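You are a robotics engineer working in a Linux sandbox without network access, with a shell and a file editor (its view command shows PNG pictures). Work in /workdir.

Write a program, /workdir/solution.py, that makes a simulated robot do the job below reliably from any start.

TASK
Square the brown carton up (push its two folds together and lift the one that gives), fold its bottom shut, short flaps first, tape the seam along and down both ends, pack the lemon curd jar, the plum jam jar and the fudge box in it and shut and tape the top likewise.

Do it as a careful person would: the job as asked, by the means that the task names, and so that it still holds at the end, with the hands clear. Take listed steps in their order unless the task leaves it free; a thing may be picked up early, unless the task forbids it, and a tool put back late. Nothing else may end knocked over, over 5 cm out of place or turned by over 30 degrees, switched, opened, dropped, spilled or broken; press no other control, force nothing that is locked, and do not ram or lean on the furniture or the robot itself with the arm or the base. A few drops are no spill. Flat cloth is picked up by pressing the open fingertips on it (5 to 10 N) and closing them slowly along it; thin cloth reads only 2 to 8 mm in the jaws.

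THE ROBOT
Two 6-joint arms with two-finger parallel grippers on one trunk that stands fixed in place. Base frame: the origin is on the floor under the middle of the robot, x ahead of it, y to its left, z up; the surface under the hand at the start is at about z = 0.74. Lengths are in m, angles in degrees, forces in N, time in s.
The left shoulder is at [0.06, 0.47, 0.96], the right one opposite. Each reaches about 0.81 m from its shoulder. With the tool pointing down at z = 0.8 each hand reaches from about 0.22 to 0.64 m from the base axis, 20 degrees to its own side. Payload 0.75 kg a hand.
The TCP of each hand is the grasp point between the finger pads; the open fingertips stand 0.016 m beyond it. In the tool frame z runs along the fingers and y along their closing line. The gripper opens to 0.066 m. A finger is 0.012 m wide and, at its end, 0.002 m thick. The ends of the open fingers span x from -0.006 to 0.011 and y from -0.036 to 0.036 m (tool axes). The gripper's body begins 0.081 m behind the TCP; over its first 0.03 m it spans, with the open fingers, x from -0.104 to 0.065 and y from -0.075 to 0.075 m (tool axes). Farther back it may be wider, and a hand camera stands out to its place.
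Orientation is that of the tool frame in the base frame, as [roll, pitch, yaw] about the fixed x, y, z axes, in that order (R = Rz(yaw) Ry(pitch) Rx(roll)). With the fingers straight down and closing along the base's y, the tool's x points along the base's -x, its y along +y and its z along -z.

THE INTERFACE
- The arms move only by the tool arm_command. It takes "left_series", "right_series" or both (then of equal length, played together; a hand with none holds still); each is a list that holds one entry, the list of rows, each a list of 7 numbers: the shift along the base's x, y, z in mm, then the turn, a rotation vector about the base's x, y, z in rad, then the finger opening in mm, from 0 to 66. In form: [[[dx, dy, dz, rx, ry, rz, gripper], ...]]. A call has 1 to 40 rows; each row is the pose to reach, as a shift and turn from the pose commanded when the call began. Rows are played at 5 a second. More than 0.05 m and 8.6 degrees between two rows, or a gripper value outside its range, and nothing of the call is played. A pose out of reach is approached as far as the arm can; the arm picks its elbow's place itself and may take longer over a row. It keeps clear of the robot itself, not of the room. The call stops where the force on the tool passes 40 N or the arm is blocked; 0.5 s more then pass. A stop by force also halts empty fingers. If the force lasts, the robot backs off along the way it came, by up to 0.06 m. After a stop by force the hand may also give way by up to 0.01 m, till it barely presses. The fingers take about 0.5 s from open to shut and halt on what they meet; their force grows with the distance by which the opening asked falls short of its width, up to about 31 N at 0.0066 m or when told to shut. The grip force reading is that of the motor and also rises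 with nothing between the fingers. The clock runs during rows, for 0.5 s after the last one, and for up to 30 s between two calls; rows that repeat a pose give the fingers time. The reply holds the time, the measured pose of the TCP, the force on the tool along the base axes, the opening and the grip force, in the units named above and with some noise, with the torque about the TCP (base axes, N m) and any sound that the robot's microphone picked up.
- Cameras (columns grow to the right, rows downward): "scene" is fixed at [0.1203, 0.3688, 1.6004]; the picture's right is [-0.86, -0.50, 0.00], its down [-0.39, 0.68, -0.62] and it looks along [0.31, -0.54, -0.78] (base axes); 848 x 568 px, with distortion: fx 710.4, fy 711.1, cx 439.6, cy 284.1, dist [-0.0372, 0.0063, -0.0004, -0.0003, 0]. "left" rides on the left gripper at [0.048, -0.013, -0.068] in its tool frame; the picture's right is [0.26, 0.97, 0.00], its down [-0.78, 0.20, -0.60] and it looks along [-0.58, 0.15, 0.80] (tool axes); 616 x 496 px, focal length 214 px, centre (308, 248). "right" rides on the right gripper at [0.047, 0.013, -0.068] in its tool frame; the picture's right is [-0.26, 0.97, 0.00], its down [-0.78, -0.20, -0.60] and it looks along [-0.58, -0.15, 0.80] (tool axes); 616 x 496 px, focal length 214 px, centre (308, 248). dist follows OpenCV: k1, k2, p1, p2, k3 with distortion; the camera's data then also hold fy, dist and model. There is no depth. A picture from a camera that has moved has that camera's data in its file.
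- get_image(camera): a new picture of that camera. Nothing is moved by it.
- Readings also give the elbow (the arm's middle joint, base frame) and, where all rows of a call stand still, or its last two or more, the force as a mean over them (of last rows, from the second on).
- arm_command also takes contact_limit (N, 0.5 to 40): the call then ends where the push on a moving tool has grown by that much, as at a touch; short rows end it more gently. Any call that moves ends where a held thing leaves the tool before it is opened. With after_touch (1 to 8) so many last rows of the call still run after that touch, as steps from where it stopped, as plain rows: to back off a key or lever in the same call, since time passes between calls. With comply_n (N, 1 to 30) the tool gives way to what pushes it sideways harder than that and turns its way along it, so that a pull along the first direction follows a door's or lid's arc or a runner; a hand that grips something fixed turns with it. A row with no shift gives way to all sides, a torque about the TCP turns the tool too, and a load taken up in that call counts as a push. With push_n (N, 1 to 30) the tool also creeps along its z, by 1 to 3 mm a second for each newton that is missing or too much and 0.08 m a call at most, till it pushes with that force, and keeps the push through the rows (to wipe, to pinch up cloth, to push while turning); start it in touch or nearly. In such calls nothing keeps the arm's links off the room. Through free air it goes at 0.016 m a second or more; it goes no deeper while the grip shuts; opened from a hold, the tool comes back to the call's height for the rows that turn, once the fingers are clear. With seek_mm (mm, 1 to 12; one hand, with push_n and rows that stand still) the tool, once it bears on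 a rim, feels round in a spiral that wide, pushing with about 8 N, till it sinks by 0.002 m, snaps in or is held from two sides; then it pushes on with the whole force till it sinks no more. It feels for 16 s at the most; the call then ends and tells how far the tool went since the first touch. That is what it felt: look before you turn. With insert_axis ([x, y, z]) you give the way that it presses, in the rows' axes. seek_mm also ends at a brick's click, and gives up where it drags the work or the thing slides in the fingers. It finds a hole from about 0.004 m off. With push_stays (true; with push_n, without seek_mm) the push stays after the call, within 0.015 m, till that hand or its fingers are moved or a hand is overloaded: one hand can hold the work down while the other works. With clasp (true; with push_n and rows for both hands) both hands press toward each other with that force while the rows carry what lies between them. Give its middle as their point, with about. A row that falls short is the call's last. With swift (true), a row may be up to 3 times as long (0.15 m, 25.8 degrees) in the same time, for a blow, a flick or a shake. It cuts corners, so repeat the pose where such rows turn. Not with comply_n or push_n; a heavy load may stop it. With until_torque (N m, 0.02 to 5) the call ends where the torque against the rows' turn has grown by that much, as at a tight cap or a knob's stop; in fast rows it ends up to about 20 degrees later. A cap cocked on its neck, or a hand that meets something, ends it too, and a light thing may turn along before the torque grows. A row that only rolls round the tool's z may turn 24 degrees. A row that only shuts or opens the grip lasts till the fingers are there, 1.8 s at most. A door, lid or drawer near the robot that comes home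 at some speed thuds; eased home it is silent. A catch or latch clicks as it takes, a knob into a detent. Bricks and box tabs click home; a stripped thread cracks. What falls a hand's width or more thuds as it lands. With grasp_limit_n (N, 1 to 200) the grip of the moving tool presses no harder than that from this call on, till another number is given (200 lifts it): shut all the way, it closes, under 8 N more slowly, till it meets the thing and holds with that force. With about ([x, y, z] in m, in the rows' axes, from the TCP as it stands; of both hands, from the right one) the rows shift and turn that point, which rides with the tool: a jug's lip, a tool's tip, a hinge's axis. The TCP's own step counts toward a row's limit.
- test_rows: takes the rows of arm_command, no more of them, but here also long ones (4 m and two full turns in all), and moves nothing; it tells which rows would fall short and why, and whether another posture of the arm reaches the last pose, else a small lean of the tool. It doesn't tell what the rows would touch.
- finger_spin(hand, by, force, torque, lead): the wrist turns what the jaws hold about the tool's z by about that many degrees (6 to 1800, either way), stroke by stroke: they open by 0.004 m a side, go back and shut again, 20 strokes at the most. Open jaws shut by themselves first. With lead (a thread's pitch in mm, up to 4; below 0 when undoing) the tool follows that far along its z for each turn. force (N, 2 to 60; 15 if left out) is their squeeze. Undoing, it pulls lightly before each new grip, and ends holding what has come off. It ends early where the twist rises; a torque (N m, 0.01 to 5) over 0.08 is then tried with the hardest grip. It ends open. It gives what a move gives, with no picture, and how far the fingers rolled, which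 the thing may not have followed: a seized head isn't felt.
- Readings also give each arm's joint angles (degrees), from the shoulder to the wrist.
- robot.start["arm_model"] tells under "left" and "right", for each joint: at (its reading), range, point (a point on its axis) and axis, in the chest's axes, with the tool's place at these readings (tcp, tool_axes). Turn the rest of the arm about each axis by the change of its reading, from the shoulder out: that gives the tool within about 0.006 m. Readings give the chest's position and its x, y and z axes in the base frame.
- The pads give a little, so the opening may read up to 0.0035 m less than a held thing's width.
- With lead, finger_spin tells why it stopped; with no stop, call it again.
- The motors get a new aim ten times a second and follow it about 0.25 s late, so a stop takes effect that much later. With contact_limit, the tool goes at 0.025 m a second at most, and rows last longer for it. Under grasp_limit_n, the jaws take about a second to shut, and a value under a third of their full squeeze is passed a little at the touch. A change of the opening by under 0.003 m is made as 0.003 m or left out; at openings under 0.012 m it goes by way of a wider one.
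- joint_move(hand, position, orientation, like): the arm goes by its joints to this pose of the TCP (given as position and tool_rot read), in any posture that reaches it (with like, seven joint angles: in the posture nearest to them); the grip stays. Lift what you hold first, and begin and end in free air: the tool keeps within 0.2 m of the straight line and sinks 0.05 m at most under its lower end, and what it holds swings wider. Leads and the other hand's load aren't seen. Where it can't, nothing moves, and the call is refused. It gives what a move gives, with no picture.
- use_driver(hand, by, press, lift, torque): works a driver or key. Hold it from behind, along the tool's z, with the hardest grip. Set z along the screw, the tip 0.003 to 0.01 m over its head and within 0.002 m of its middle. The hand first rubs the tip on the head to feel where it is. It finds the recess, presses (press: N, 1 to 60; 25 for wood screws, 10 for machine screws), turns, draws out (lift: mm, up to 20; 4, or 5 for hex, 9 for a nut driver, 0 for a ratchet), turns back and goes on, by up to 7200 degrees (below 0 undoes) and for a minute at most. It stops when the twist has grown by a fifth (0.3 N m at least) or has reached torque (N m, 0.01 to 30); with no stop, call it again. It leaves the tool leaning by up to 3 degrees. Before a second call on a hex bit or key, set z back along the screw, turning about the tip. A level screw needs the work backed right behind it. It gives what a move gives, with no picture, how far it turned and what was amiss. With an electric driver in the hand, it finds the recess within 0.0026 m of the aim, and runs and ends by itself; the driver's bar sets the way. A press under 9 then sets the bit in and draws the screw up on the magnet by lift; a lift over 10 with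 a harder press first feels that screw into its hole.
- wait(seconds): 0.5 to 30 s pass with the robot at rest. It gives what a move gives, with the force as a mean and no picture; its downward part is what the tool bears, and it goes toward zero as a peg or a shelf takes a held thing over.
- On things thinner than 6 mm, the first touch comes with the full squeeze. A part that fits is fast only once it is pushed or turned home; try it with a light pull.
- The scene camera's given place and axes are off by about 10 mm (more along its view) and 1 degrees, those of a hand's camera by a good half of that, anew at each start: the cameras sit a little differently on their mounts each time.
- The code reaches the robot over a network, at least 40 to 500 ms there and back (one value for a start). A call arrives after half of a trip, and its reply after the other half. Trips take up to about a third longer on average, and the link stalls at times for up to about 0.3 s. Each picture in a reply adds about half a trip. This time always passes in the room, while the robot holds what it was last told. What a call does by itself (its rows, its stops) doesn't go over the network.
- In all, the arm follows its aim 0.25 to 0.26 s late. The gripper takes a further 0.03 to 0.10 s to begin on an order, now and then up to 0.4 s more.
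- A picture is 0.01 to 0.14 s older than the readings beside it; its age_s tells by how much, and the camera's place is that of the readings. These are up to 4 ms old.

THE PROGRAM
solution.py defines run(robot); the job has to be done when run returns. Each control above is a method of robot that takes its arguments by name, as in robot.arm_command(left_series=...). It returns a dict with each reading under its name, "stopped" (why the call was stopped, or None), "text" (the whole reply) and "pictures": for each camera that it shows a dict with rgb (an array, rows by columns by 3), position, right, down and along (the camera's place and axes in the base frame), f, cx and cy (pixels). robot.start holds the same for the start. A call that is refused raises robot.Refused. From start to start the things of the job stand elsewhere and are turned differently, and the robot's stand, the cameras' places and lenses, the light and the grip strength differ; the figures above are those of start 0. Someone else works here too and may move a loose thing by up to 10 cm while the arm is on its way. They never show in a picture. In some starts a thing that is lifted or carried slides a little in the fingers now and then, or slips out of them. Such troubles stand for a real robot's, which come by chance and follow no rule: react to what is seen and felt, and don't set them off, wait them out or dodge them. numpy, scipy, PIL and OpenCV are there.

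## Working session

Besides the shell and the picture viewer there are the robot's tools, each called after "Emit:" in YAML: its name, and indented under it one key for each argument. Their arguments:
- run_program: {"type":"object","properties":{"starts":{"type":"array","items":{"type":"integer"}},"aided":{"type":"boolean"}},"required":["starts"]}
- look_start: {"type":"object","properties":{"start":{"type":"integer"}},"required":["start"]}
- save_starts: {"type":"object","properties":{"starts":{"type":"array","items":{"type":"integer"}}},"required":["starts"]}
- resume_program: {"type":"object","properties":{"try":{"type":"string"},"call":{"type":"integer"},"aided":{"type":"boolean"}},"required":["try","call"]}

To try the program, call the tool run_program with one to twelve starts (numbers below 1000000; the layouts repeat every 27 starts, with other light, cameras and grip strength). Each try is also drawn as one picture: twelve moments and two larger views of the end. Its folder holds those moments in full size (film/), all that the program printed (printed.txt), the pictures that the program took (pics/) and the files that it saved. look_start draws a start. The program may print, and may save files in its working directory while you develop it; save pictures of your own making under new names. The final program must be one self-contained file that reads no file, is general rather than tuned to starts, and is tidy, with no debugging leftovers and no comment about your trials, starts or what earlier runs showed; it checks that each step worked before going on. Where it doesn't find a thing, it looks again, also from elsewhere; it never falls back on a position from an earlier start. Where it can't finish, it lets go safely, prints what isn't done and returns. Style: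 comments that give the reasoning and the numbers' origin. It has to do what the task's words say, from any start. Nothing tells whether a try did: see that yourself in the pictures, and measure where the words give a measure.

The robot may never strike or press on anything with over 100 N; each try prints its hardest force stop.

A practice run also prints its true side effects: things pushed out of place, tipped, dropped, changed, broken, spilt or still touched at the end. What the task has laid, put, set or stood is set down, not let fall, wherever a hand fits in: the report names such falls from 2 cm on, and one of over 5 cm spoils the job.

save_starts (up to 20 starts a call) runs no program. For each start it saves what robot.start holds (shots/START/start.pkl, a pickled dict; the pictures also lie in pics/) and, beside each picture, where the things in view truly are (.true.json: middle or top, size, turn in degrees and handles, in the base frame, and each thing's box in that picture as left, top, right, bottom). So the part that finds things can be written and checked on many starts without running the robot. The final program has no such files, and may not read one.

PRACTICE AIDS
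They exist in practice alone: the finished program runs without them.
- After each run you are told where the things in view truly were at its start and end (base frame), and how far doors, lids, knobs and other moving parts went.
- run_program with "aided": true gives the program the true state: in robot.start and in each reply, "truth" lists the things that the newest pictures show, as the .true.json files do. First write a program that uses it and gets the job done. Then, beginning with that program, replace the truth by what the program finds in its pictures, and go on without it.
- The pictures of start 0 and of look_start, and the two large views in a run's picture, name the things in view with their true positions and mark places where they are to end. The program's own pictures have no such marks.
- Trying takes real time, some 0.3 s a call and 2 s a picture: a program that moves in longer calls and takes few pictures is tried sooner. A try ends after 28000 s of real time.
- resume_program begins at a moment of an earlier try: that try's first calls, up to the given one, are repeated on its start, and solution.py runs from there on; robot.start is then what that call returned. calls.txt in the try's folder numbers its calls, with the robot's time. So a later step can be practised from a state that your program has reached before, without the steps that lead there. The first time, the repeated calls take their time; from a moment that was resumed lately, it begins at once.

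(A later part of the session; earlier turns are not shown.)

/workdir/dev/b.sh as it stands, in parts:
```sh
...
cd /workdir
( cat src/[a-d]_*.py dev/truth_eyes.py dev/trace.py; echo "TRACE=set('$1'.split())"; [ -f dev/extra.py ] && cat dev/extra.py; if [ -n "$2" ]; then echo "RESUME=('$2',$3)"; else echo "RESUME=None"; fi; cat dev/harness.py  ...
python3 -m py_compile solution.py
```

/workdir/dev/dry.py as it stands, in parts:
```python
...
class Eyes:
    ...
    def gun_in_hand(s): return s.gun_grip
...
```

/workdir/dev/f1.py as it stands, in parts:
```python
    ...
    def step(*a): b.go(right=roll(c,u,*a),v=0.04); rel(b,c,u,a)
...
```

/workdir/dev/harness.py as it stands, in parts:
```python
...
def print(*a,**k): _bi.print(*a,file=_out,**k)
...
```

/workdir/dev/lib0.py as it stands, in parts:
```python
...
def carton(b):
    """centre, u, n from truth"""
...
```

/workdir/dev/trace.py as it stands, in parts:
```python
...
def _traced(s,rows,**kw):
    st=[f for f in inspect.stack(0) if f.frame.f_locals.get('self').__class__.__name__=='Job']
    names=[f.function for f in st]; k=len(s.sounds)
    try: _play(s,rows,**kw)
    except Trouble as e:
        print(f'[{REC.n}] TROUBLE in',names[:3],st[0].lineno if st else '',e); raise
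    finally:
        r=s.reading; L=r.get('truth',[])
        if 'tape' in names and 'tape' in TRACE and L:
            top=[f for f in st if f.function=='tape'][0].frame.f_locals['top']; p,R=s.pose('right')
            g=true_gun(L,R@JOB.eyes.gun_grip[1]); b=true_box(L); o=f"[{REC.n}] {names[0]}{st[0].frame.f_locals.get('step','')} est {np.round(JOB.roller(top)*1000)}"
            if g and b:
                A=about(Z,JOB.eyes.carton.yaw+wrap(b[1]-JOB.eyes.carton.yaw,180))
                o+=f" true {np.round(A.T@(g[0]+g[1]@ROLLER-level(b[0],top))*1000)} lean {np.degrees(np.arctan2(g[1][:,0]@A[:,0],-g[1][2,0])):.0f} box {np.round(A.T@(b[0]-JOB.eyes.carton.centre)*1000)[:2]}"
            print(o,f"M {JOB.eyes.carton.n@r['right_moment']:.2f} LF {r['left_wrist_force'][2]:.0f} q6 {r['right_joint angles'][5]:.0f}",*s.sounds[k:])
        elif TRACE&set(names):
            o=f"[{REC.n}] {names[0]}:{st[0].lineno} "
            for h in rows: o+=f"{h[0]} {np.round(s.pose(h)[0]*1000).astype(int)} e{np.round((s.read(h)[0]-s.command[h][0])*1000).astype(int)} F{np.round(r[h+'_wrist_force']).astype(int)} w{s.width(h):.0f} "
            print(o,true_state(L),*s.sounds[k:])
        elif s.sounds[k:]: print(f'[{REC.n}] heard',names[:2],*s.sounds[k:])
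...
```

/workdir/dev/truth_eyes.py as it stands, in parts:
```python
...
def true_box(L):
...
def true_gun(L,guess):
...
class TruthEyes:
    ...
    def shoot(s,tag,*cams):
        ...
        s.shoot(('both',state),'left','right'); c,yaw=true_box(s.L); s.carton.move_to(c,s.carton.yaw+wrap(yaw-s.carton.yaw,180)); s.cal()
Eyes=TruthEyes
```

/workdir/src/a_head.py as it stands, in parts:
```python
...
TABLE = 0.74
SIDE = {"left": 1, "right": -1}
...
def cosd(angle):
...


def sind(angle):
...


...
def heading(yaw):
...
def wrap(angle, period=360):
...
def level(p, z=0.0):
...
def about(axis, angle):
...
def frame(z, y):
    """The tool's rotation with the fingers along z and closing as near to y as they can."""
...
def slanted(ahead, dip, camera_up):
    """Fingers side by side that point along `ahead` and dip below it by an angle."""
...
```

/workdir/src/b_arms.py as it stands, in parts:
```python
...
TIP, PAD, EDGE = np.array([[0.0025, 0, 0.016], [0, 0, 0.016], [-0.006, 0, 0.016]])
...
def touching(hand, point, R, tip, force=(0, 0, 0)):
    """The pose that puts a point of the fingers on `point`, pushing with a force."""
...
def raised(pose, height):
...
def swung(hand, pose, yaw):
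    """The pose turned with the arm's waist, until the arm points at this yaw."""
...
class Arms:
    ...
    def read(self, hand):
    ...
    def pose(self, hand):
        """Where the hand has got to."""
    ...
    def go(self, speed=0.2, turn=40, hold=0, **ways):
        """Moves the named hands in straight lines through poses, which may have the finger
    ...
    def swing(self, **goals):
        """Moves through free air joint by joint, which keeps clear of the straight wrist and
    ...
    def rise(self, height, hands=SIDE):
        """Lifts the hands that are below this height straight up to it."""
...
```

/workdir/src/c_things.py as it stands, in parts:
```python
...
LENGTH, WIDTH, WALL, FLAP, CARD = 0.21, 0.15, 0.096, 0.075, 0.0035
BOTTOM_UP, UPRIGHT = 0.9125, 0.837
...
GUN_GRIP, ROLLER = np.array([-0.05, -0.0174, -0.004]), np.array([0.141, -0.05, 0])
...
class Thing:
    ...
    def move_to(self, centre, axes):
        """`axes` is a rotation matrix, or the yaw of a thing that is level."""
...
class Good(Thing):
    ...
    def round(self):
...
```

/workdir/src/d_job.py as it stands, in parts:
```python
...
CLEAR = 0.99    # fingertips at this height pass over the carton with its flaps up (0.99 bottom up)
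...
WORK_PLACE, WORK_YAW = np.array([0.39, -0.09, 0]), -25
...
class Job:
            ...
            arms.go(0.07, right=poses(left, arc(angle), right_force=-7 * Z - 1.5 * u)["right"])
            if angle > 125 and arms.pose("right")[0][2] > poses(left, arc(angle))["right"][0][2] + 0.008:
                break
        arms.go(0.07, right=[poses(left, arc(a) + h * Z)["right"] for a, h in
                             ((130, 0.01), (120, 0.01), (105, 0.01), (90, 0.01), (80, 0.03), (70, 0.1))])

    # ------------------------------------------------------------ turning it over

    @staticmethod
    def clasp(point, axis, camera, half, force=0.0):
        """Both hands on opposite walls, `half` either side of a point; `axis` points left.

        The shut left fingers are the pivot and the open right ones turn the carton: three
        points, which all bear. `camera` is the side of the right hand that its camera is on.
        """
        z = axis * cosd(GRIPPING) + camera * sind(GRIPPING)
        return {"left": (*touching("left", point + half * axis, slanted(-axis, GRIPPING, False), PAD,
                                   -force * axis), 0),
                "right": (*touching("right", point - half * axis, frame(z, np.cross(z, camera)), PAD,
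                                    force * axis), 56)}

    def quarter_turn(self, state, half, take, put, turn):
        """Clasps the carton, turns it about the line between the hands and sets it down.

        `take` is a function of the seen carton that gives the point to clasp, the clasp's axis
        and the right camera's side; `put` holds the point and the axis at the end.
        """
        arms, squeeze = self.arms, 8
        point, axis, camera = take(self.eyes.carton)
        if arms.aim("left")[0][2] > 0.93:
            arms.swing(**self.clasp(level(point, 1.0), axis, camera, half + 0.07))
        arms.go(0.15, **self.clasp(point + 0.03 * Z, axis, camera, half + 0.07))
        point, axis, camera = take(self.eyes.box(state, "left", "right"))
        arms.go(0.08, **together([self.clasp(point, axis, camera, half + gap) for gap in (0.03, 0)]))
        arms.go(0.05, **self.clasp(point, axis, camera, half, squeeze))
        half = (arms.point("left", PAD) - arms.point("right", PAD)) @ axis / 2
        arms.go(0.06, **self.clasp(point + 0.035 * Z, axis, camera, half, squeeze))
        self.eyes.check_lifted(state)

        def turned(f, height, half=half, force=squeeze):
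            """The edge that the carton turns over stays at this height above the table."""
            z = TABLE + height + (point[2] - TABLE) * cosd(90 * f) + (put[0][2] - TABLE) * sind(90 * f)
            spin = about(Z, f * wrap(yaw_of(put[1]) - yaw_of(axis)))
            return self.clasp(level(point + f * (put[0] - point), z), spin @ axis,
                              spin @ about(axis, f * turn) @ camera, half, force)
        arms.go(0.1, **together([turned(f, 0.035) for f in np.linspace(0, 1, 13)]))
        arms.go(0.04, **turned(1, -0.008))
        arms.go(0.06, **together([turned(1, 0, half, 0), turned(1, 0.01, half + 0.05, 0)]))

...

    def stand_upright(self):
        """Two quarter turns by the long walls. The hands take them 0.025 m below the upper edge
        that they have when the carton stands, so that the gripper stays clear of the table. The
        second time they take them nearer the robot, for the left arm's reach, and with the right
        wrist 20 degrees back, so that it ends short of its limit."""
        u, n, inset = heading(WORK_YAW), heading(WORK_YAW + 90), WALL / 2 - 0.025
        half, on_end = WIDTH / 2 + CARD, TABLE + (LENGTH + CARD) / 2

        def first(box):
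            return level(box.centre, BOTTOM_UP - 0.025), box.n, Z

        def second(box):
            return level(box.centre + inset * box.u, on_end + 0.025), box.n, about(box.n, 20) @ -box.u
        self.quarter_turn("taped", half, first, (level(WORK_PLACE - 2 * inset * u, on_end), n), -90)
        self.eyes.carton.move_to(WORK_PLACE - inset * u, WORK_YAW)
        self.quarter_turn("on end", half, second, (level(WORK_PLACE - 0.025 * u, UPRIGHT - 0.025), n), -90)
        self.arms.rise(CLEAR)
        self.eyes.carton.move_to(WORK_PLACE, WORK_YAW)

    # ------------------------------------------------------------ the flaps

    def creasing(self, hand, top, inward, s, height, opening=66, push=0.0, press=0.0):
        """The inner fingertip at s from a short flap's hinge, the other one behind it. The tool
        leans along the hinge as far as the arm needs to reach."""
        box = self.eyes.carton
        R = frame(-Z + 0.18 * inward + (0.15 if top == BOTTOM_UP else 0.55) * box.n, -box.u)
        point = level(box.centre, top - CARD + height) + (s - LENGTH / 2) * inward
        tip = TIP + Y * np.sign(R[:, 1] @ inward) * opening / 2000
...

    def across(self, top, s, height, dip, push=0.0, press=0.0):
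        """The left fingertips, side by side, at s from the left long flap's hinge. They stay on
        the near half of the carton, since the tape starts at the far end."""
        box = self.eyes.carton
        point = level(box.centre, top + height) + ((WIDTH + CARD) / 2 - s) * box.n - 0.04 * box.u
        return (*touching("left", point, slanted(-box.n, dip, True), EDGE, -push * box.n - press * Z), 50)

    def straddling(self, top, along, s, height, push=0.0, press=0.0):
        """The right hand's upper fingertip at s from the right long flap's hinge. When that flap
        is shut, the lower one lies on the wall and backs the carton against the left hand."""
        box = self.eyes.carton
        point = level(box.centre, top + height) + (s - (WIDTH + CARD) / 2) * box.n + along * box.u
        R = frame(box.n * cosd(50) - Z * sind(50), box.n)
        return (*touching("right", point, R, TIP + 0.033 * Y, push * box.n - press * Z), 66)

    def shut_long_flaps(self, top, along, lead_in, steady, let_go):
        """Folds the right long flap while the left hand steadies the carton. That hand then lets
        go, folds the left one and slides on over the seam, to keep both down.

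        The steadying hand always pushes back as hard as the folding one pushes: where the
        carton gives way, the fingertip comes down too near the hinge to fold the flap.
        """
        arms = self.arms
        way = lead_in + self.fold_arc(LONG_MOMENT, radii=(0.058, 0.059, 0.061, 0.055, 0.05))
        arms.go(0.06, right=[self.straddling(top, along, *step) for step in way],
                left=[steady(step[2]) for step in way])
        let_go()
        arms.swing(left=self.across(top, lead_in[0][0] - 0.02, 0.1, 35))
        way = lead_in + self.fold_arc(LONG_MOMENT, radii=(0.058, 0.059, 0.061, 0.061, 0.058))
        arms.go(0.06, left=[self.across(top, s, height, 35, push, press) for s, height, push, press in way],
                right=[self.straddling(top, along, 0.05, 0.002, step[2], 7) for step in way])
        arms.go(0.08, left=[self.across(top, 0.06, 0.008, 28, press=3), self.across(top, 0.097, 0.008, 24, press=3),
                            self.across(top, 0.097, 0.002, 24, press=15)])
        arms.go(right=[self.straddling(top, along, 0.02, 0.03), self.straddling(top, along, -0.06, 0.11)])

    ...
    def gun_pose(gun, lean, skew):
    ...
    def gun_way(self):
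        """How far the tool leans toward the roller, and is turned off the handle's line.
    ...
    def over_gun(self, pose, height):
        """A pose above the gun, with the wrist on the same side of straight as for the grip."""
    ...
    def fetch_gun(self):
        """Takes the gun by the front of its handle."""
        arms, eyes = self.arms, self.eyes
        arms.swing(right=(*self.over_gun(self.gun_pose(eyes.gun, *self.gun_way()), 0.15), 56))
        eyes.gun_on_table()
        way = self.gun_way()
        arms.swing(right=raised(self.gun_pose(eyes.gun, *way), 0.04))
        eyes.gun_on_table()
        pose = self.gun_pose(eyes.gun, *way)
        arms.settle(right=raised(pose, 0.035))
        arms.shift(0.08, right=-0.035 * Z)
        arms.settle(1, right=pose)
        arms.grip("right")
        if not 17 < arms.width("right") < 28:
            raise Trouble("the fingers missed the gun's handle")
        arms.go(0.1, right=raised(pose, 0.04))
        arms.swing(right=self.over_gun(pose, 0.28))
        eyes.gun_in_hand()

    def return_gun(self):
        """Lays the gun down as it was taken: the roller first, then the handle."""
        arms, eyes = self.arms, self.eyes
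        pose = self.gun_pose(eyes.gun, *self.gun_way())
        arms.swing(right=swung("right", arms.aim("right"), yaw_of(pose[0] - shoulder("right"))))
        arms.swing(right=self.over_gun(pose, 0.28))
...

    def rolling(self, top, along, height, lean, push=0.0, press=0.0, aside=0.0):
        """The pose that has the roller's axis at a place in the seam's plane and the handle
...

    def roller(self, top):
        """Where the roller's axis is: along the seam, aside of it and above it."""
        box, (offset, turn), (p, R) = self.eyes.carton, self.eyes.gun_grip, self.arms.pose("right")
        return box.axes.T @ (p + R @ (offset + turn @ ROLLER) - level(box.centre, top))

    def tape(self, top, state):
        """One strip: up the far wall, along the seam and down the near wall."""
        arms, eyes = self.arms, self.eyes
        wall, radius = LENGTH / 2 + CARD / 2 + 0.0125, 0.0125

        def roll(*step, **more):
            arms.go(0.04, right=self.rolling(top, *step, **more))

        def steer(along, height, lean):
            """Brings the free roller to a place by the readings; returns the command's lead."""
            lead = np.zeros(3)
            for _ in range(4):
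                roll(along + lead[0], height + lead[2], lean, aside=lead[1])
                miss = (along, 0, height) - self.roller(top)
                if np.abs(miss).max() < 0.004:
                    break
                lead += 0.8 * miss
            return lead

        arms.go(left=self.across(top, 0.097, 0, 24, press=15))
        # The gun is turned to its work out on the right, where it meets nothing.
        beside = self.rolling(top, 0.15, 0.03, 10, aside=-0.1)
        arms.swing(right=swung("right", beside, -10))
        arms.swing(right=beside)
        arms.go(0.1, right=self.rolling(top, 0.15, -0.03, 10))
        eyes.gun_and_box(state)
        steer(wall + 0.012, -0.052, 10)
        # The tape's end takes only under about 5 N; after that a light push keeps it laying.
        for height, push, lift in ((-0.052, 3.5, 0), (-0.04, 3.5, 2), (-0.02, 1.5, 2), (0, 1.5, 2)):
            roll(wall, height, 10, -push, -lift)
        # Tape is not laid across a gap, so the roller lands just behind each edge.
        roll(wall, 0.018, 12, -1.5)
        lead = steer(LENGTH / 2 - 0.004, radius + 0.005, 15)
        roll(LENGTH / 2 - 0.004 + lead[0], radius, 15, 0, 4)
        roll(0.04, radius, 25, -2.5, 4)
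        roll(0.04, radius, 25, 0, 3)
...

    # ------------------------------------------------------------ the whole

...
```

View /workdir/v/a.png

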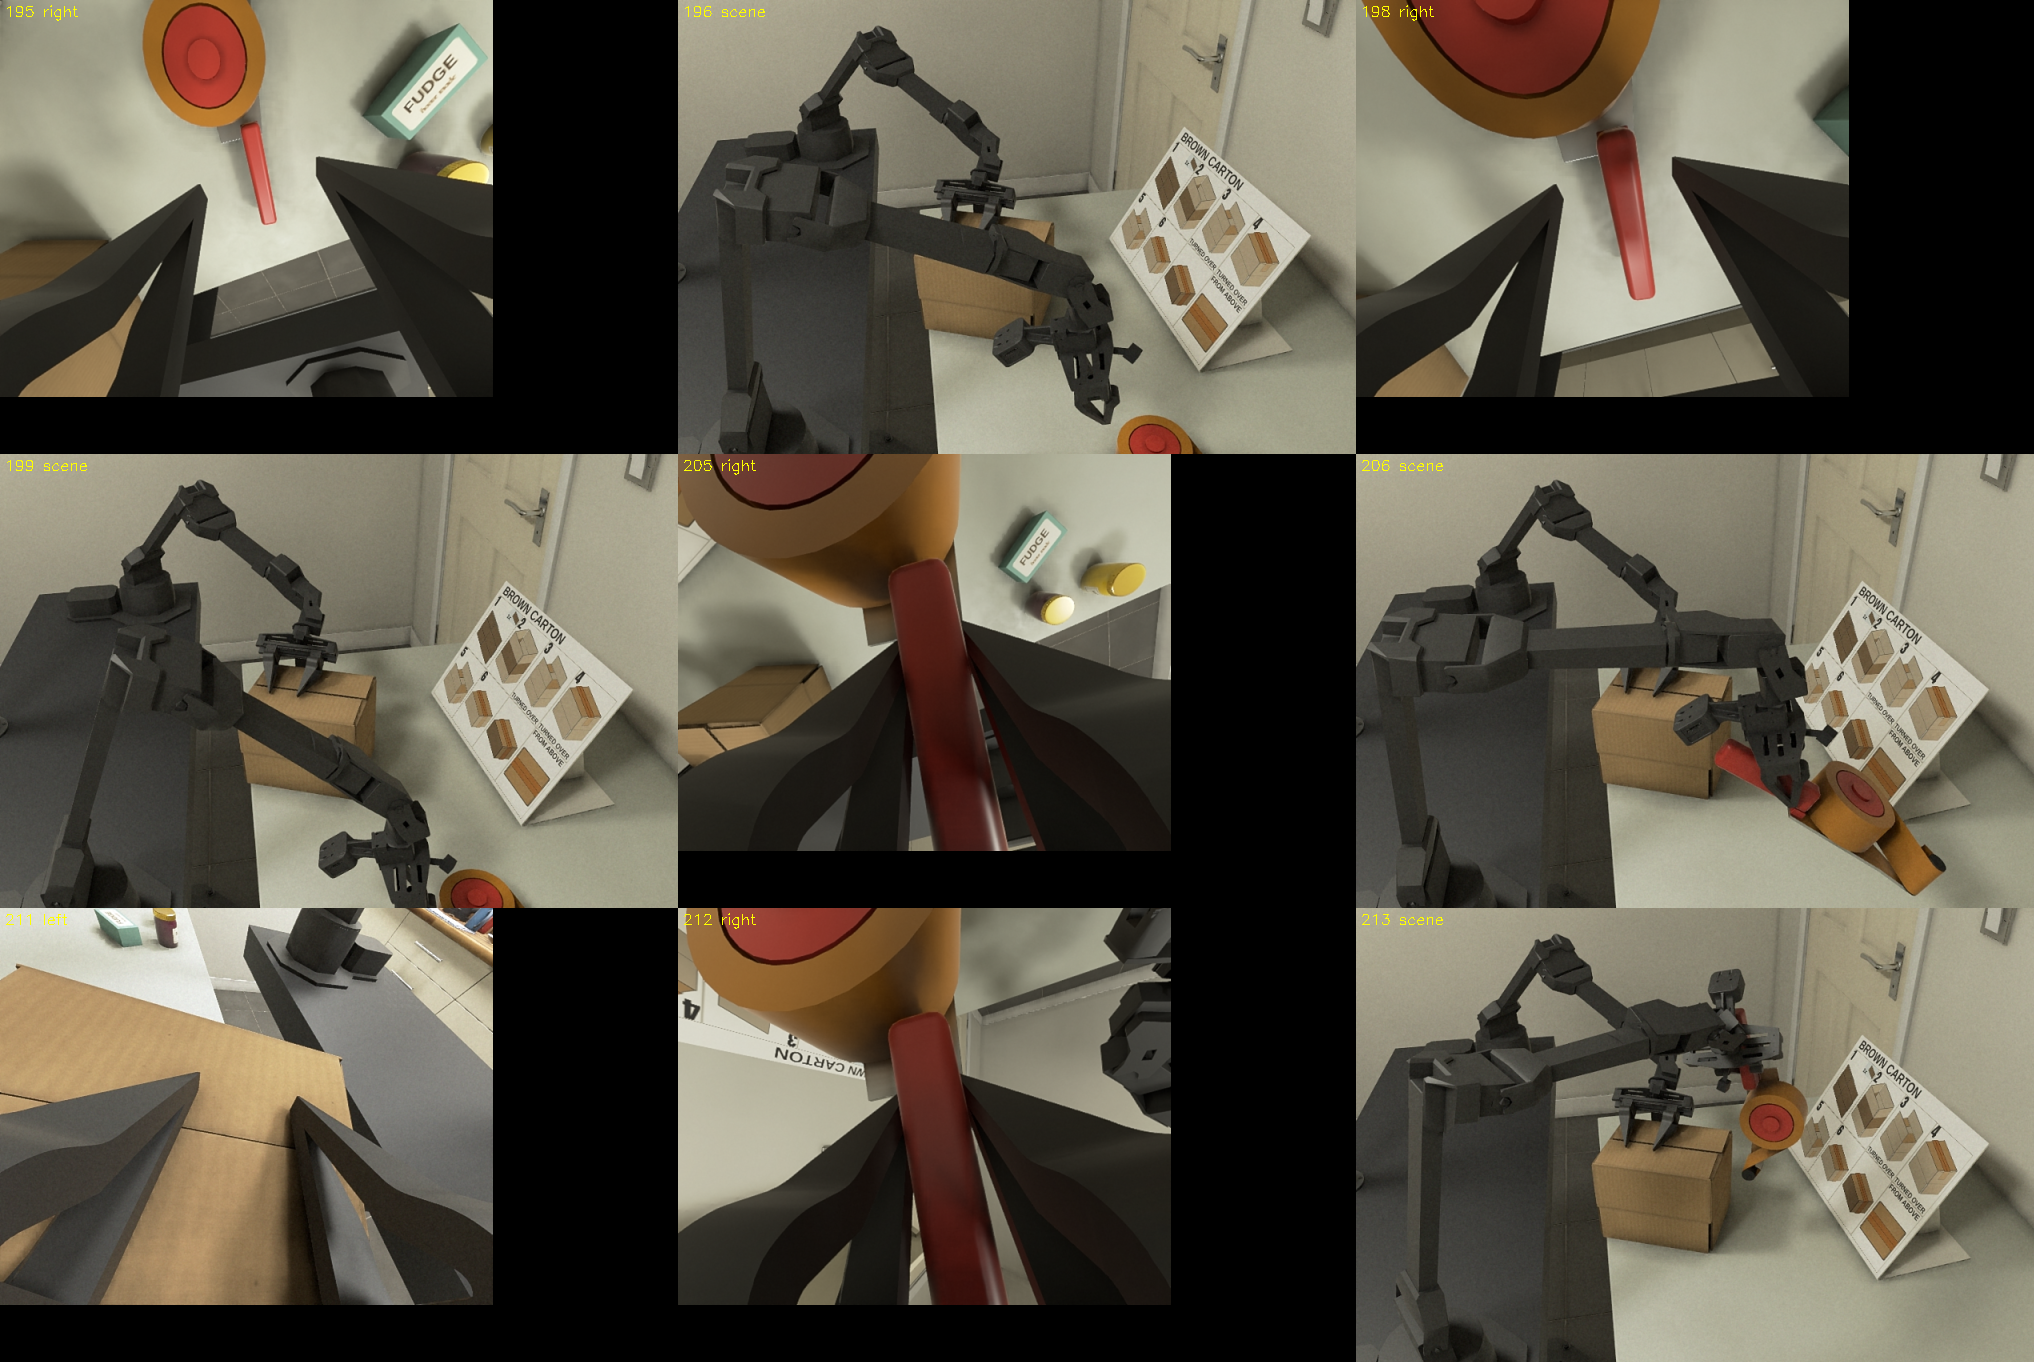

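```bash
cd /workdir && python3 - <<'E'
import re
s=open('src/d_job.py').read()
def rep(a,b,new):
    global s
    i=s.index(a); j=s.index(b,i); s=s[:i]+new+s[j:]
rep('    @staticmethod\n    def clasp','    def quarter_turn','''    @staticmethod
    def clasp(point, axis, camera, half, force=0.0):
        """Both hands on opposite walls, `half` either side of a point; `axis` points left, and
        `camera` is the side of the hands that their cameras are on."""
        poses = {}
        for hand, side in SIDE.items():
            z = -side * axis * cosd(2) + camera * sind(2)
            poses[hand] = (*touching(hand, point + side * half * axis, frame(z, np.cross(z, camera)), PAD,
                                     -side * force * axis), 44)
        return poses

''')
rep('    def stand_upright','    # ------------------------------------------------------------ the flaps','''    def stand_upright(self):
        """Two quarter turns by the long walls. Often only one fingertip of each hand bears, which
        gives little hold against turning. So the hands take the carton 0.015 m from its centre
        of mass (0.06 m from the taped face), on the side that goes up: its weight then helps.
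        The wrists start 20 degrees back, so that the right one ends short of its limit."""
        u, n = heading(WORK_YAW), heading(WORK_YAW + 90)
        half, on_end = WIDTH / 2 + CARD, TABLE + (LENGTH + CARD) / 2

        def first(box):
            return level(box.centre + 0.015 * box.u, BOTTOM_UP - 0.058), box.n, about(box.n, 20) @ -box.u

        def second(box):
            return level(box.centre + (0.074 - WALL / 2) * box.u, on_end), box.n, about(box.n, 20) @ -box.u
        self.quarter_turn("taped", half, first, (level(WORK_PLACE - 0.016 * u, on_end + 0.015), n), -90)
        self.eyes.carton.move_to(WORK_PLACE - (0.074 - WALL / 2) * u, WORK_YAW)
        self.quarter_turn("on end", half, second, (level(WORK_PLACE, TABLE + 0.076), n), -90)
        self.arms.rise(CLEAR)
        self.eyes.carton.move_to(WORK_PLACE, WORK_YAW)

''')
rep('    def across','    def straddling','''    def across(self, top, s, height, dip, push=0.0, press=0.0, yaw=0):
        """The left fingertips, side by side, at s from the left long flap's hinge. They stay on
        the near half of the carton, since the tape starts at the far end."""
        box = self.eyes.carton
        point = level(box.centre, top + height) + ((WIDTH + CARD) / 2 - s) * box.n - 0.04 * box.u
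        R = slanted(about(Z, yaw) @ -box.n, dip, True)
        return (*touching("left", point, R, EDGE, -push * box.n - press * Z), 50 + yaw / 3)

    def on_seam(self, top, height=0.0, press=12):
        """One left fingertip on each long flap, and the camera looking along the seam."""
        return self.across(top, (WIDTH + CARD) / 2, height, 28, press=press, yaw=45)

''')
s=s.replace('''        arms.go(0.08, left=[self.across(top, 0.06, 0.008, 28, press=3), self.across(top, 0.097, 0.008, 24, press=3),
                            self.across(top, 0.097, 0.002, 24, press=15)])''','''        arms.go(0.08, left=[self.across(top, 0.058, 0.008, 28, press=3), self.on_seam(top, 0.008, 3),
                            self.on_seam(top, 0.002)])''')
rep('    def roller(self, top)','    # ------------------------------------------------------------ the whole','''    def roller(self, top):
        """Where the roller's axis is: along the seam, aside of it and above it."""
        box, (offset, turn), (p, R) = self.eyes.carton, self.eyes.gun_grip, self.arms.pose("right")
        return box.axes.T @ (p + R @ (offset + turn @ ROLLER) - level(box.centre, top))

    def tape(self, top, state):
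        """One strip: up the far wall, along the seam and down the near wall."""
        arms, eyes = self.arms, self.eyes
        radius = 0.0125
        wall, lead = (LENGTH + CARD) / 2 + radius, np.zeros(3)

        def roll(along, height, lean, push=0.0, press=0.0):
            """One step. The roller sits 0.2 m out on a soft wrist and trails its command by up
            to 0.02 m, so the next command makes up for that wherever it is free to move."""
            arms.go(0.04, right=self.rolling(top, along + lead[0] * (not push), height + lead[2] * (not press),
                                             lean, push, press, lead[1]))
            miss = ((along, 0, height) - self.roller(top)) * (not push, 1, not press)
            lead[:] += 0.7 * miss
            return np.abs(miss).max()

        def steer(*step):
            for _ in range(4):
                if roll(*step) < 0.004:
                    break

        def correct(error):
            """The roller truly is this far from where it is reckoned to be."""
            shift, turn = arms.error["right"]
            arms.error["right"] = shift + eyes.carton.axes @ error, turn

        arms.go(left=self.on_seam(top))
        # The gun is turned to its work out on the right, where it meets nothing.
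        beside = self.rolling(top, 0.15, 0.03, 10, aside=-0.1)
        arms.swing(right=swung("right", beside, -10))
        arms.swing(right=beside)
        arms.go(0.1, right=self.rolling(top, 0.15, 0.01, 10))
        correct(eyes.roller(state, top, self.roller(top)))
        steer(wall + 0.015, 0, 10)
        correct(eyes.roller(state, top, self.roller(top)))
        steer(wall + 0.012, -0.052, 10)
        # The tape's end takes only under about 5 N; after that a light push keeps it laying.
        for height, push in ((-0.052, 3.5), (-0.04, 3.5), (-0.02, 1.5), (0, 1.5), (0.016, 1.5)):
            roll(wall, height, 10, -push)
        # Tape is not laid across a gap, so the roller lands just behind each edge.
        steer(LENGTH / 2 - 0.006, radius + 0.005, 15)
        for along, lean in ((LENGTH / 2 - 0.008, 15), (0.07, 20), (0.04, 25)):
            roll(along, radius, lean, 0, 4)
        correct(eyes.laid_tape(state, top, self.roller(top)))
        # The tape now holds the flaps, so the left hand can get off the seam.
        arms.go(0.08, left=[self.on_seam(top, 0.02, 0), self.across(top, 0.02, 0.02, 28),
                            self.across(top, 0.02, 0, 28, press=14)])
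        # At 58 degrees the gun's side plate clears the edge with the roller 0.06 m down the wall.
        for along, lean in ((0.01, 32), (-0.02, 40), (-0.05, 48), (-0.08, 56)):
            roll(along, radius, lean, 0, 4)
            if lean in (40, 56):
                correct(eyes.laid_tape(state, top, self.roller(top)))
        correct((radius - self.roller(top)[2]) * Z)
        roll(-0.1, radius, 58, 0, 3)
        roll(-wall, 0, 58, 0, 2)
        steer(-wall - 0.002, -0.008, 58)
        for height, push in ((-0.014, 1.5), (-0.028, 2.5), (-0.042, 2.5), (-0.055, 2.5)):
            roll(-wall, height, 58, push)
        # Tipping the gun toward the wall brings the blade onto the tape.
        arms.sounds.clear()
        for lean in (46, 40, 35, 30):
            roll(-wall, -0.055, lean, 1)
            if "snap" in arms.sounds:
                break
        arms.go(0.08, right=[self.rolling(top, -0.16, -0.02, 45), self.rolling(top, -0.19, 0.08, 45),
                             self.rolling(top, -0.05, 0.12, 30, aside=-0.2)])
        arms.go(left=[self.across(top, 0.02, 0.04, 28), self.across(top, -0.05, 0.13, 30)])

''')
open('src/d_job.py','w').write(s)
t=open('dev/truth_eyes.py').read()
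t=t.replace('''Eyes=TruthEyes''','''    def roller(s,state,top,est):
        s.shoot(('roller',state),'left','right'); b=true_box(s.L); p,R=s.arms.pose('right'); g=true_gun(s.L,R@s.gun_grip[1])
        if not(b and g): print('      (no truth)'); return np.zeros(3)
        A=about(Z,s.carton.yaw+wrap(b[1]-s.carton.yaw,180)); e=A.T@(g[0]+g[1]@ROLLER-level(b[0],top))-est
        print('      roller error',np.round(e*1000)); return e
    def laid_tape(s,state,top,est): return s.roller(state,top,est)*Y
Eyes=TruthEyes''')
open('dev/truth_eyes.py','w').write(t)
t=open('dev/trace.py').read()
t=t.replace("""o=f"[{REC.n}] {names[0]}{st[0].frame.f_locals.get('step','')} est""","""lc=st[0].frame.f_locals; o=f"[{REC.n}] {[round(float(lc[k])*m) for k,m in (('along',1e3),('height',1e3),('lean',1),('push',1),('press',1))] if names[0]=='roll' else names[0]} est""")
open('dev/trace.py','w').write(t)
E
cat dev/dry.py | head -70; grep -n "def stand_bottom_up" -A12 src/d_job.py
```

```text
"""kinematic dry run of the job with ideal eyes"""
import sys,glob,pickle,json,inspect
src=''.join(open(f).read() for f in sorted(glob.glob('/workdir/src/[a-d]_*.py')))
SRC=src.split('\n'); exec(compile(src,'solution.py','exec'))
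class M:
    class Refused(Exception): pass
    def __init__(s,st):
        s.start={k:v for k,v in st.items() if k!='pictures'}; s.r=dict(s.start); s.t=0; s.n=0; s.w={}; s.worst={}
    def arm_command(s,**kw):
        s.r=dict(s.r,text='',stopped=None); s.n+=1
        names=[f.function for f in inspect.stack(0) if f.frame.f_locals.get('self').__class__.__name__=='Job']
        lines=[(f.function,f.lineno) for f in inspect.stack(0) if f.frame.f_locals.get('self').__class__.__name__=='Job']
        kw.pop('grasp_limit_n',0)
        for k,(rows,) in kw.items():
            bad=None; bv=0
            h=k[:-7]; p0=np.array(s.r[h+'_position']); R0=Rotation.from_euler('xyz',s.r[h+'_tool_rot'],degrees=True).as_matrix(); pp,RR=p0,R0
            for r in rows:
                p=p0+np.array(r[:3])/1000; R=from_vector(r[3:6])@R0
                assert np.linalg.norm(p-pp)<=0.05 and np.degrees(np.linalg.norm(to_vector(R@RR.T)))<=8.6; pp,RR=p,R
                q=inverse(h,p,R); d=np.linalg.norm(p-HAND*R[:,2]-shoulder(h)); m=np.delete(np.minimum(q-LOW,HIGH-q),2).min()
                low=(p+hand_outline()@R.T)[6:,2].min()
                v=max(0,d-0.588)*1000+max(0,18-q[5])+max(0,6-m)
                if v>bv: bv=v; bad=f'reach {d:.3f} q {np.round(q).astype(int)} p {np.round(p,2)}'
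                w=s.worst.setdefault(((['survey']*2+names)[-2] if len(names)>1 else (['survey']+names)[-1],h),[0,999,999,9]); w[:]=max(w[0],d),min(w[1],q[5]),min(w[2],m),min(w[3],low)
            if bad: print('  !',h,lines[:2],SRC[lines[0][1]-1].strip()[:60] if lines else '',bad)
            s.r[h+'_position']=p; s.r[h+'_tool_rot']=Rotation.from_matrix(R).as_euler('xyz',degrees=True)
            s.r[h+'_gripper_width']=max(rows[-1][6]/1000,0.022 if 'fetch_gun' in names else 0.051 if 'pick' in names else 0)
        s.t+=len(rows)/5+0.8; return s.r
class Eyes:
    def __init__(s,arms):
        s.arms=arms; R=about(Y,-47)@np.diag([1,-1,-1.]); s.gun_grip=(R@-GUN_GRIP,R)
    def survey(s):
        D={}
        for c in ('scene','left','right'):
            j=json.load(open(f'/workdir/shots/{K}/pics/000_{c}.true.json'))
            for t in (j.get('things',j) if isinstance(j,dict) else j): D[t['name']]=t
        for f in glob.glob(f'/workdir/runs/054_start{K}/looks.pkl'):
            for t in pickle.load(open(f,'rb'))['truth']: D[t['name']]=t
        s.arms.swing(left=(np.array([0.35,0.12,1.13]),frame(-Z+0.17*X,Y),66),right=(np.array([0.35,-0.38,1.13]),frame(-Z+0.17*X,Y),66))
        s.goods={n:Good(D[n]['centre'],D[n]['yaw'],D[n]['size']) for n in PACKING}
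        g=D.get('red tape gun',dict(centre=[0.5,-0.52,0.769],yaw=0)); s.gun=Thing(g['centre'],g['yaw'])
        g=D.get('brown carton',dict(centre=[0.48,-0.26,0.742],yaw=-90)); s.carton=Carton(g['centre'],g['yaw'])
    def good(s,n,h): g=s.goods[n]; s.goods[n]=Good(g.centre,g.axes,g.size); return s.goods[n]
    def flat(s,*a): return s.carton
    box=flat
    def gun_in_hand(s): return s.gun_grip
    def __getattr__(s,k): return lambda *a,**k:None
Job.square_up_=Job.square_up
LOG=[]
_mg=Job.move_good; _dn=Job.draw_nearer
def mg(s,hand,name,pose,there): LOG.append(f"{hand[0]}{name[0]}{np.degrees(np.arccos(-pose[1][2,2])):.0f}"+(str(np.round(there.centre[:2],2)) if hand=='left' else '')); _mg(s,hand,name,pose,there)
def dn(s,name): LOG.append('DRAW'); _dn(s,name)
Job.move_good=mg; Job.draw_nearer=dn
for K in map(int,sys.argv[2:]):
    m=M(pickle.load(open(f'/workdir/shots/{K}/start.pkl','rb')))
    try: j=Job(m); (j.work() if sys.argv[1]=='all' else (j.eyes.survey(),j.clear_goods(),j.slide_flat()))
    except Trouble as e:
        import traceback; print(K,'TROUBLE',e,[f.name for f in traceback.extract_tb(sys.exc_info()[2])])
    print(K,'calls',m.n,'time',round(m.t),LOG); LOG.clear()
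    for k,w in m.worst.items():
        if sys.argv[1]=='all': print('   ',k,'reach %.3f q6 %.0f margin %.0f low %.3f'%tuple(w))
333:    def stand_bottom_up(self):
334-        """A quarter turn by the end walls brings the flaps that face the robot to the top. The
335-        right fingertips start one above the other, so that the open carton cannot shear. They
336-        take it 0.02 m above its middle and 0.025 m toward those flaps, so that the gripper's
337-        rail clears the table before, and the camera's mount after."""
338-        def take(box):
339-            return level(box.centre, TABLE + (WIDTH + CARD) / 2 + 0.02) - 0.025 * box.n, -box.u, -box.n
340-        put = level(CREASING_PLACE + 0.02 * X, BOTTOM_UP - WALL / 2 + 0.025), Y
341-        self.quarter_turn("lying", LENGTH / 2 + CARD, take, put, 90)
342-        self.arms.rise(CLEAR)
343-        self.eyes.carton.move_to(CREASING_PLACE, -90)
344-
345-    def stand_upright(self):
```

```bash
cd /workdir && python3 - <<'E'
s=open('src/d_job.py').read()
s=s.replace('''        arms.go(0.1, right=raised(pose, 0.04))
        arms.swing(right=self.over_gun(pose, 0.28))
        eyes.gun_in_hand()''','''        self.error_at_gun = arms.error["right"]
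        arms.go(0.1, right=raised(pose, 0.04))
        arms.swing(right=self.over_gun(pose, 0.28))
        eyes.gun_in_hand()''')
s=s.replace('''        pose = self.gun_pose(eyes.gun, *self.gun_way())
        arms.swing(right=swung''','''        pose, arms.error["right"] = self.gun_pose(eyes.gun, *self.gun_way()), self.error_at_gun
        arms.swing(right=swung''')
s=s.replace('''The
        right fingertips start one above''','''The
        fingertips start one above''')
open('src/d_job.py','w').write(s)
t=open('dev/dry.py').read()
t=t.replace("    def gun_in_hand(s)","    def roller(s,*a): return np.zeros(3)\n    laid_tape=roller\n    def gun_in_hand(s)")
open('dev/dry.py','w').write(t)
E
python3 dev/dry.py all 11
```

```text
  ! right [('shut_long_flaps', 831), ('shut_bottom', 860)] arms.go(0.06, right=[self.straddling(top, along, *step) for  reach 0.321 q [ 46   6   0 127  52  16  24] p [ 0.33 -0.13  0.89]
  ! right [('shut_long_flaps', 836), ('shut_bottom', 860)] arms.go(0.06, left=[self.across(top, s, height, 35, push, pr reach 0.323 q [ 46   6   0 127  52  15  24] p [ 0.33 -0.13  0.89]
  ! left [('shut_long_flaps', 838), ('shut_bottom', 860)] arms.go(0.08, left=[self.across(top, 0.058, 0.008, 28, press reach 0.432 q [ 58  32   0 100 131  13  42] p [ 0.35 -0.05  0.87]
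  ! right [('shut_long_flaps', 840), ('shut_bottom', 860)] arms.go(right=[self.straddling(top, along, 0.02, 0.03), self reach 0.313 q [ 45   2   0 129  48  17  28] p [ 0.32 -0.15  0.91]
  ! left [('tape', 1039), ('work', 1095)] arms.go(left=self.on_seam(top)) reach 0.432 q [ 58  32   0 100 131  13  42] p [ 0.35 -0.05  0.87]
  ! left [('tape', 1058), ('work', 1095)] arms.go(0.08, left=[self.on_seam(top, 0.02, 0), self.across( reach 0.438 q [ 58  26   0  99 121  12  53] p [ 0.35 -0.06  0.94]
  ! left [('quarter_turn', 684), ('stand_upright', 727)] arms.go(0.15, **self.clasp(point + 0.03 * Z, axis, camera, h reach 0.565 q [ 25  67   0  54  90  92 -10] p [0.47 0.05 0.87]
  ! left [('quarter_turn', 686), ('stand_upright', 727)] arms.go(0.08, **together([self.clasp(point, axis, camera, ha reach 0.575 q [ 33  72   0  48  93  85 -11] p [ 0.44 -0.01  0.84]
  ! left [('quarter_turn', 687), ('stand_upright', 727)] arms.go(0.05, **self.clasp(point, axis, camera, half, squeez reach 0.575 q [ 36  72   0  48  93  85 -11] p [ 0.41 -0.04  0.84]
  ! left [('quarter_turn', 689), ('stand_upright', 727)] arms.go(0.06, **self.clasp(point + 0.035 * Z, axis, camera,  reach 0.574 q [ 37  71   0  49  94  85 -10] p [ 0.41 -0.04  0.85]
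  ! left [('quarter_turn', 698), ('stand_upright', 727)] arms.go(0.1, **together([turned(f, 0.035) for f in np.linspa reach 0.572 q [38 68  0 50 94 83 -8] p [ 0.4  -0.05  0.88]
  ! left [('quarter_turn', 699), ('stand_upright', 727)] arms.go(0.04, **turned(1, -0.008)) reach 0.542 q [  39   64    0   64   95   81 -109] p [ 0.38 -0.04  0.84]
  ! left [('quarter_turn', 684), ('stand_upright', 729)] arms.go(0.15, **self.clasp(point + 0.03 * Z, axis, camera, h reach 0.551 q [ 25  65   0  60  90  92 -15] p [0.46 0.06 0.87]
  ! left [('quarter_turn', 686), ('stand_upright', 729)] arms.go(0.08, **together([self.clasp(point, axis, camera, ha reach 0.562 q [ 33  70   0  55  94  86 -15] p [ 0.43 -0.    0.84]
  ! left [('quarter_turn', 687), ('stand_upright', 729)] arms.go(0.05, **self.clasp(point, axis, camera, half, squeez reach 0.562 q [ 36  70   0  55  94  86 -15] p [ 0.4  -0.03  0.84]
  ! left [('quarter_turn', 689), ('stand_upright', 729)] arms.go(0.06, **self.clasp(point + 0.035 * Z, axis, camera,  reach 0.561 q [ 37  69   0  56  94  85 -15] p [ 0.4  -0.03  0.85]
  ! left [('quarter_turn', 698), ('stand_upright', 729)] arms.go(0.1, **together([turned(f, 0.035) for f in np.linspa reach 0.558 q [  38   68    0   57   94   81 -105] p [ 0.39 -0.04  0.84]
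  ! left [('quarter_turn', 699), ('stand_upright', 729)] arms.go(0.04, **turned(1, -0.008)) reach 0.568 q [  38   74    0   52   94   82 -107] p [ 0.39 -0.04  0.8 ]
  ! left [('quarter_turn', 700), ('stand_upright', 729)] arms.go(0.06, **together([turned(1, 0, half, 0), turned(1, 0 reach 0.567 q [  37   74    0   52   94   82 -107] p [ 0.4  -0.04  0.8 ]
  ! left [('stand_upright', 730), ('work', 1097)] self.arms.rise(CLEAR) reach 0.551 q [  30   66    0   60   91   86 -106] p [0.44 0.02 0.84]
  ! right [('shut_long_flaps', 831), ('shut_top', 902)] arms.go(0.06, right=[self.straddling(top, along, *step) for  reach 0.333 q [ 36  21   0 125  92  18 -25] p [ 0.38 -0.16  0.81]
  ! right [('shut_long_flaps', 836), ('shut_top', 902)] arms.go(0.06, left=[self.across(top, s, height, 35, push, pr reach 0.333 q [ 36  21   0 125  92  18 -25] p [ 0.38 -0.16  0.81]
11 calls 297 time 673 ['rl40', 'lf0[0.33 0.09]', 'rf20', 'lp40[0.33 0.09]', 'rp20']
    ('work', 'left') reach 0.568 q6 75 margin 22 low 0.924
    ('work', 'right') reach 0.520 q6 49 margin 15 low 0.923
    ('clear_goods', 'left') reach 0.566 q6 24 margin 14 low 0.775
    ('clear_goods', 'right') reach 0.569 q6 24 margin 12 low 0.765
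    ('slide_flat', 'right') reach 0.546 q6 42 margin 19 low 0.763
    ('square_up', 'left') reach 0.426 q6 32 margin 28 low 0.721
    ('square_up', 'right') reach 0.492 q6 36 margin 29 low 0.730
    ('stand_bottom_up', 'left') reach 0.451 q6 62 margin 20 low 0.751
    ('stand_bottom_up', 'right') reach 0.419 q6 62 margin 23 low 0.756
    ('crease_bottom', 'left') reach 0.556 q6 62 margin 29 low 0.864
    ('crease_bottom', 'right') reach 0.452 q6 48 margin 38 low 0.870
    ('turn_to_work_place', 'left') reach 0.528 q6 58 margin 49 low 1.009
    ('turn_to_work_place', 'right') reach 0.540 q6 71 margin 35 low 0.944
    ('shut_bottom', 'left') reach 0.534 q6 13 margin 26 low 0.827
    ('shut_bottom', 'right') reach 0.499 q6 15 margin 40 low 0.868
    ('fetch_gun', 'right') reach 0.472 q6 23 margin 7 low 0.768
    ('tape', 'left') reach 0.533 q6 12 margin 17 low 0.746
    ('tape', 'right') reach 0.529 q6 26 margin 12 low 0.830
    ('return_gun', 'right') reach 0.472 q6 22 margin 7 low 0.762
    ('stand_upright', 'left') reach 0.575 q6 81 margin -4 low 0.735
    ('stand_upright', 'right') reach 0.409 q6 50 margin 9 low 0.742
    ('spread_long_flaps', 'left') reach 0.540 q6 29 margin 21 low 0.785
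    ('spread_long_flaps', 'right') reach 0.413 q6 25 margin 29 low 0.820
    ('pack', 'left') reach 0.487 q6 51 margin 42 low 0.971
    ('pack', 'right') reach 0.579 q6 42 margin 22 low 0.764
    ('shut_top', 'left') reach 0.571 q6 20 margin 19 low 0.752
    ('shut_top', 'right') reach 0.555 q6 18 margin 30 low 0.792
```

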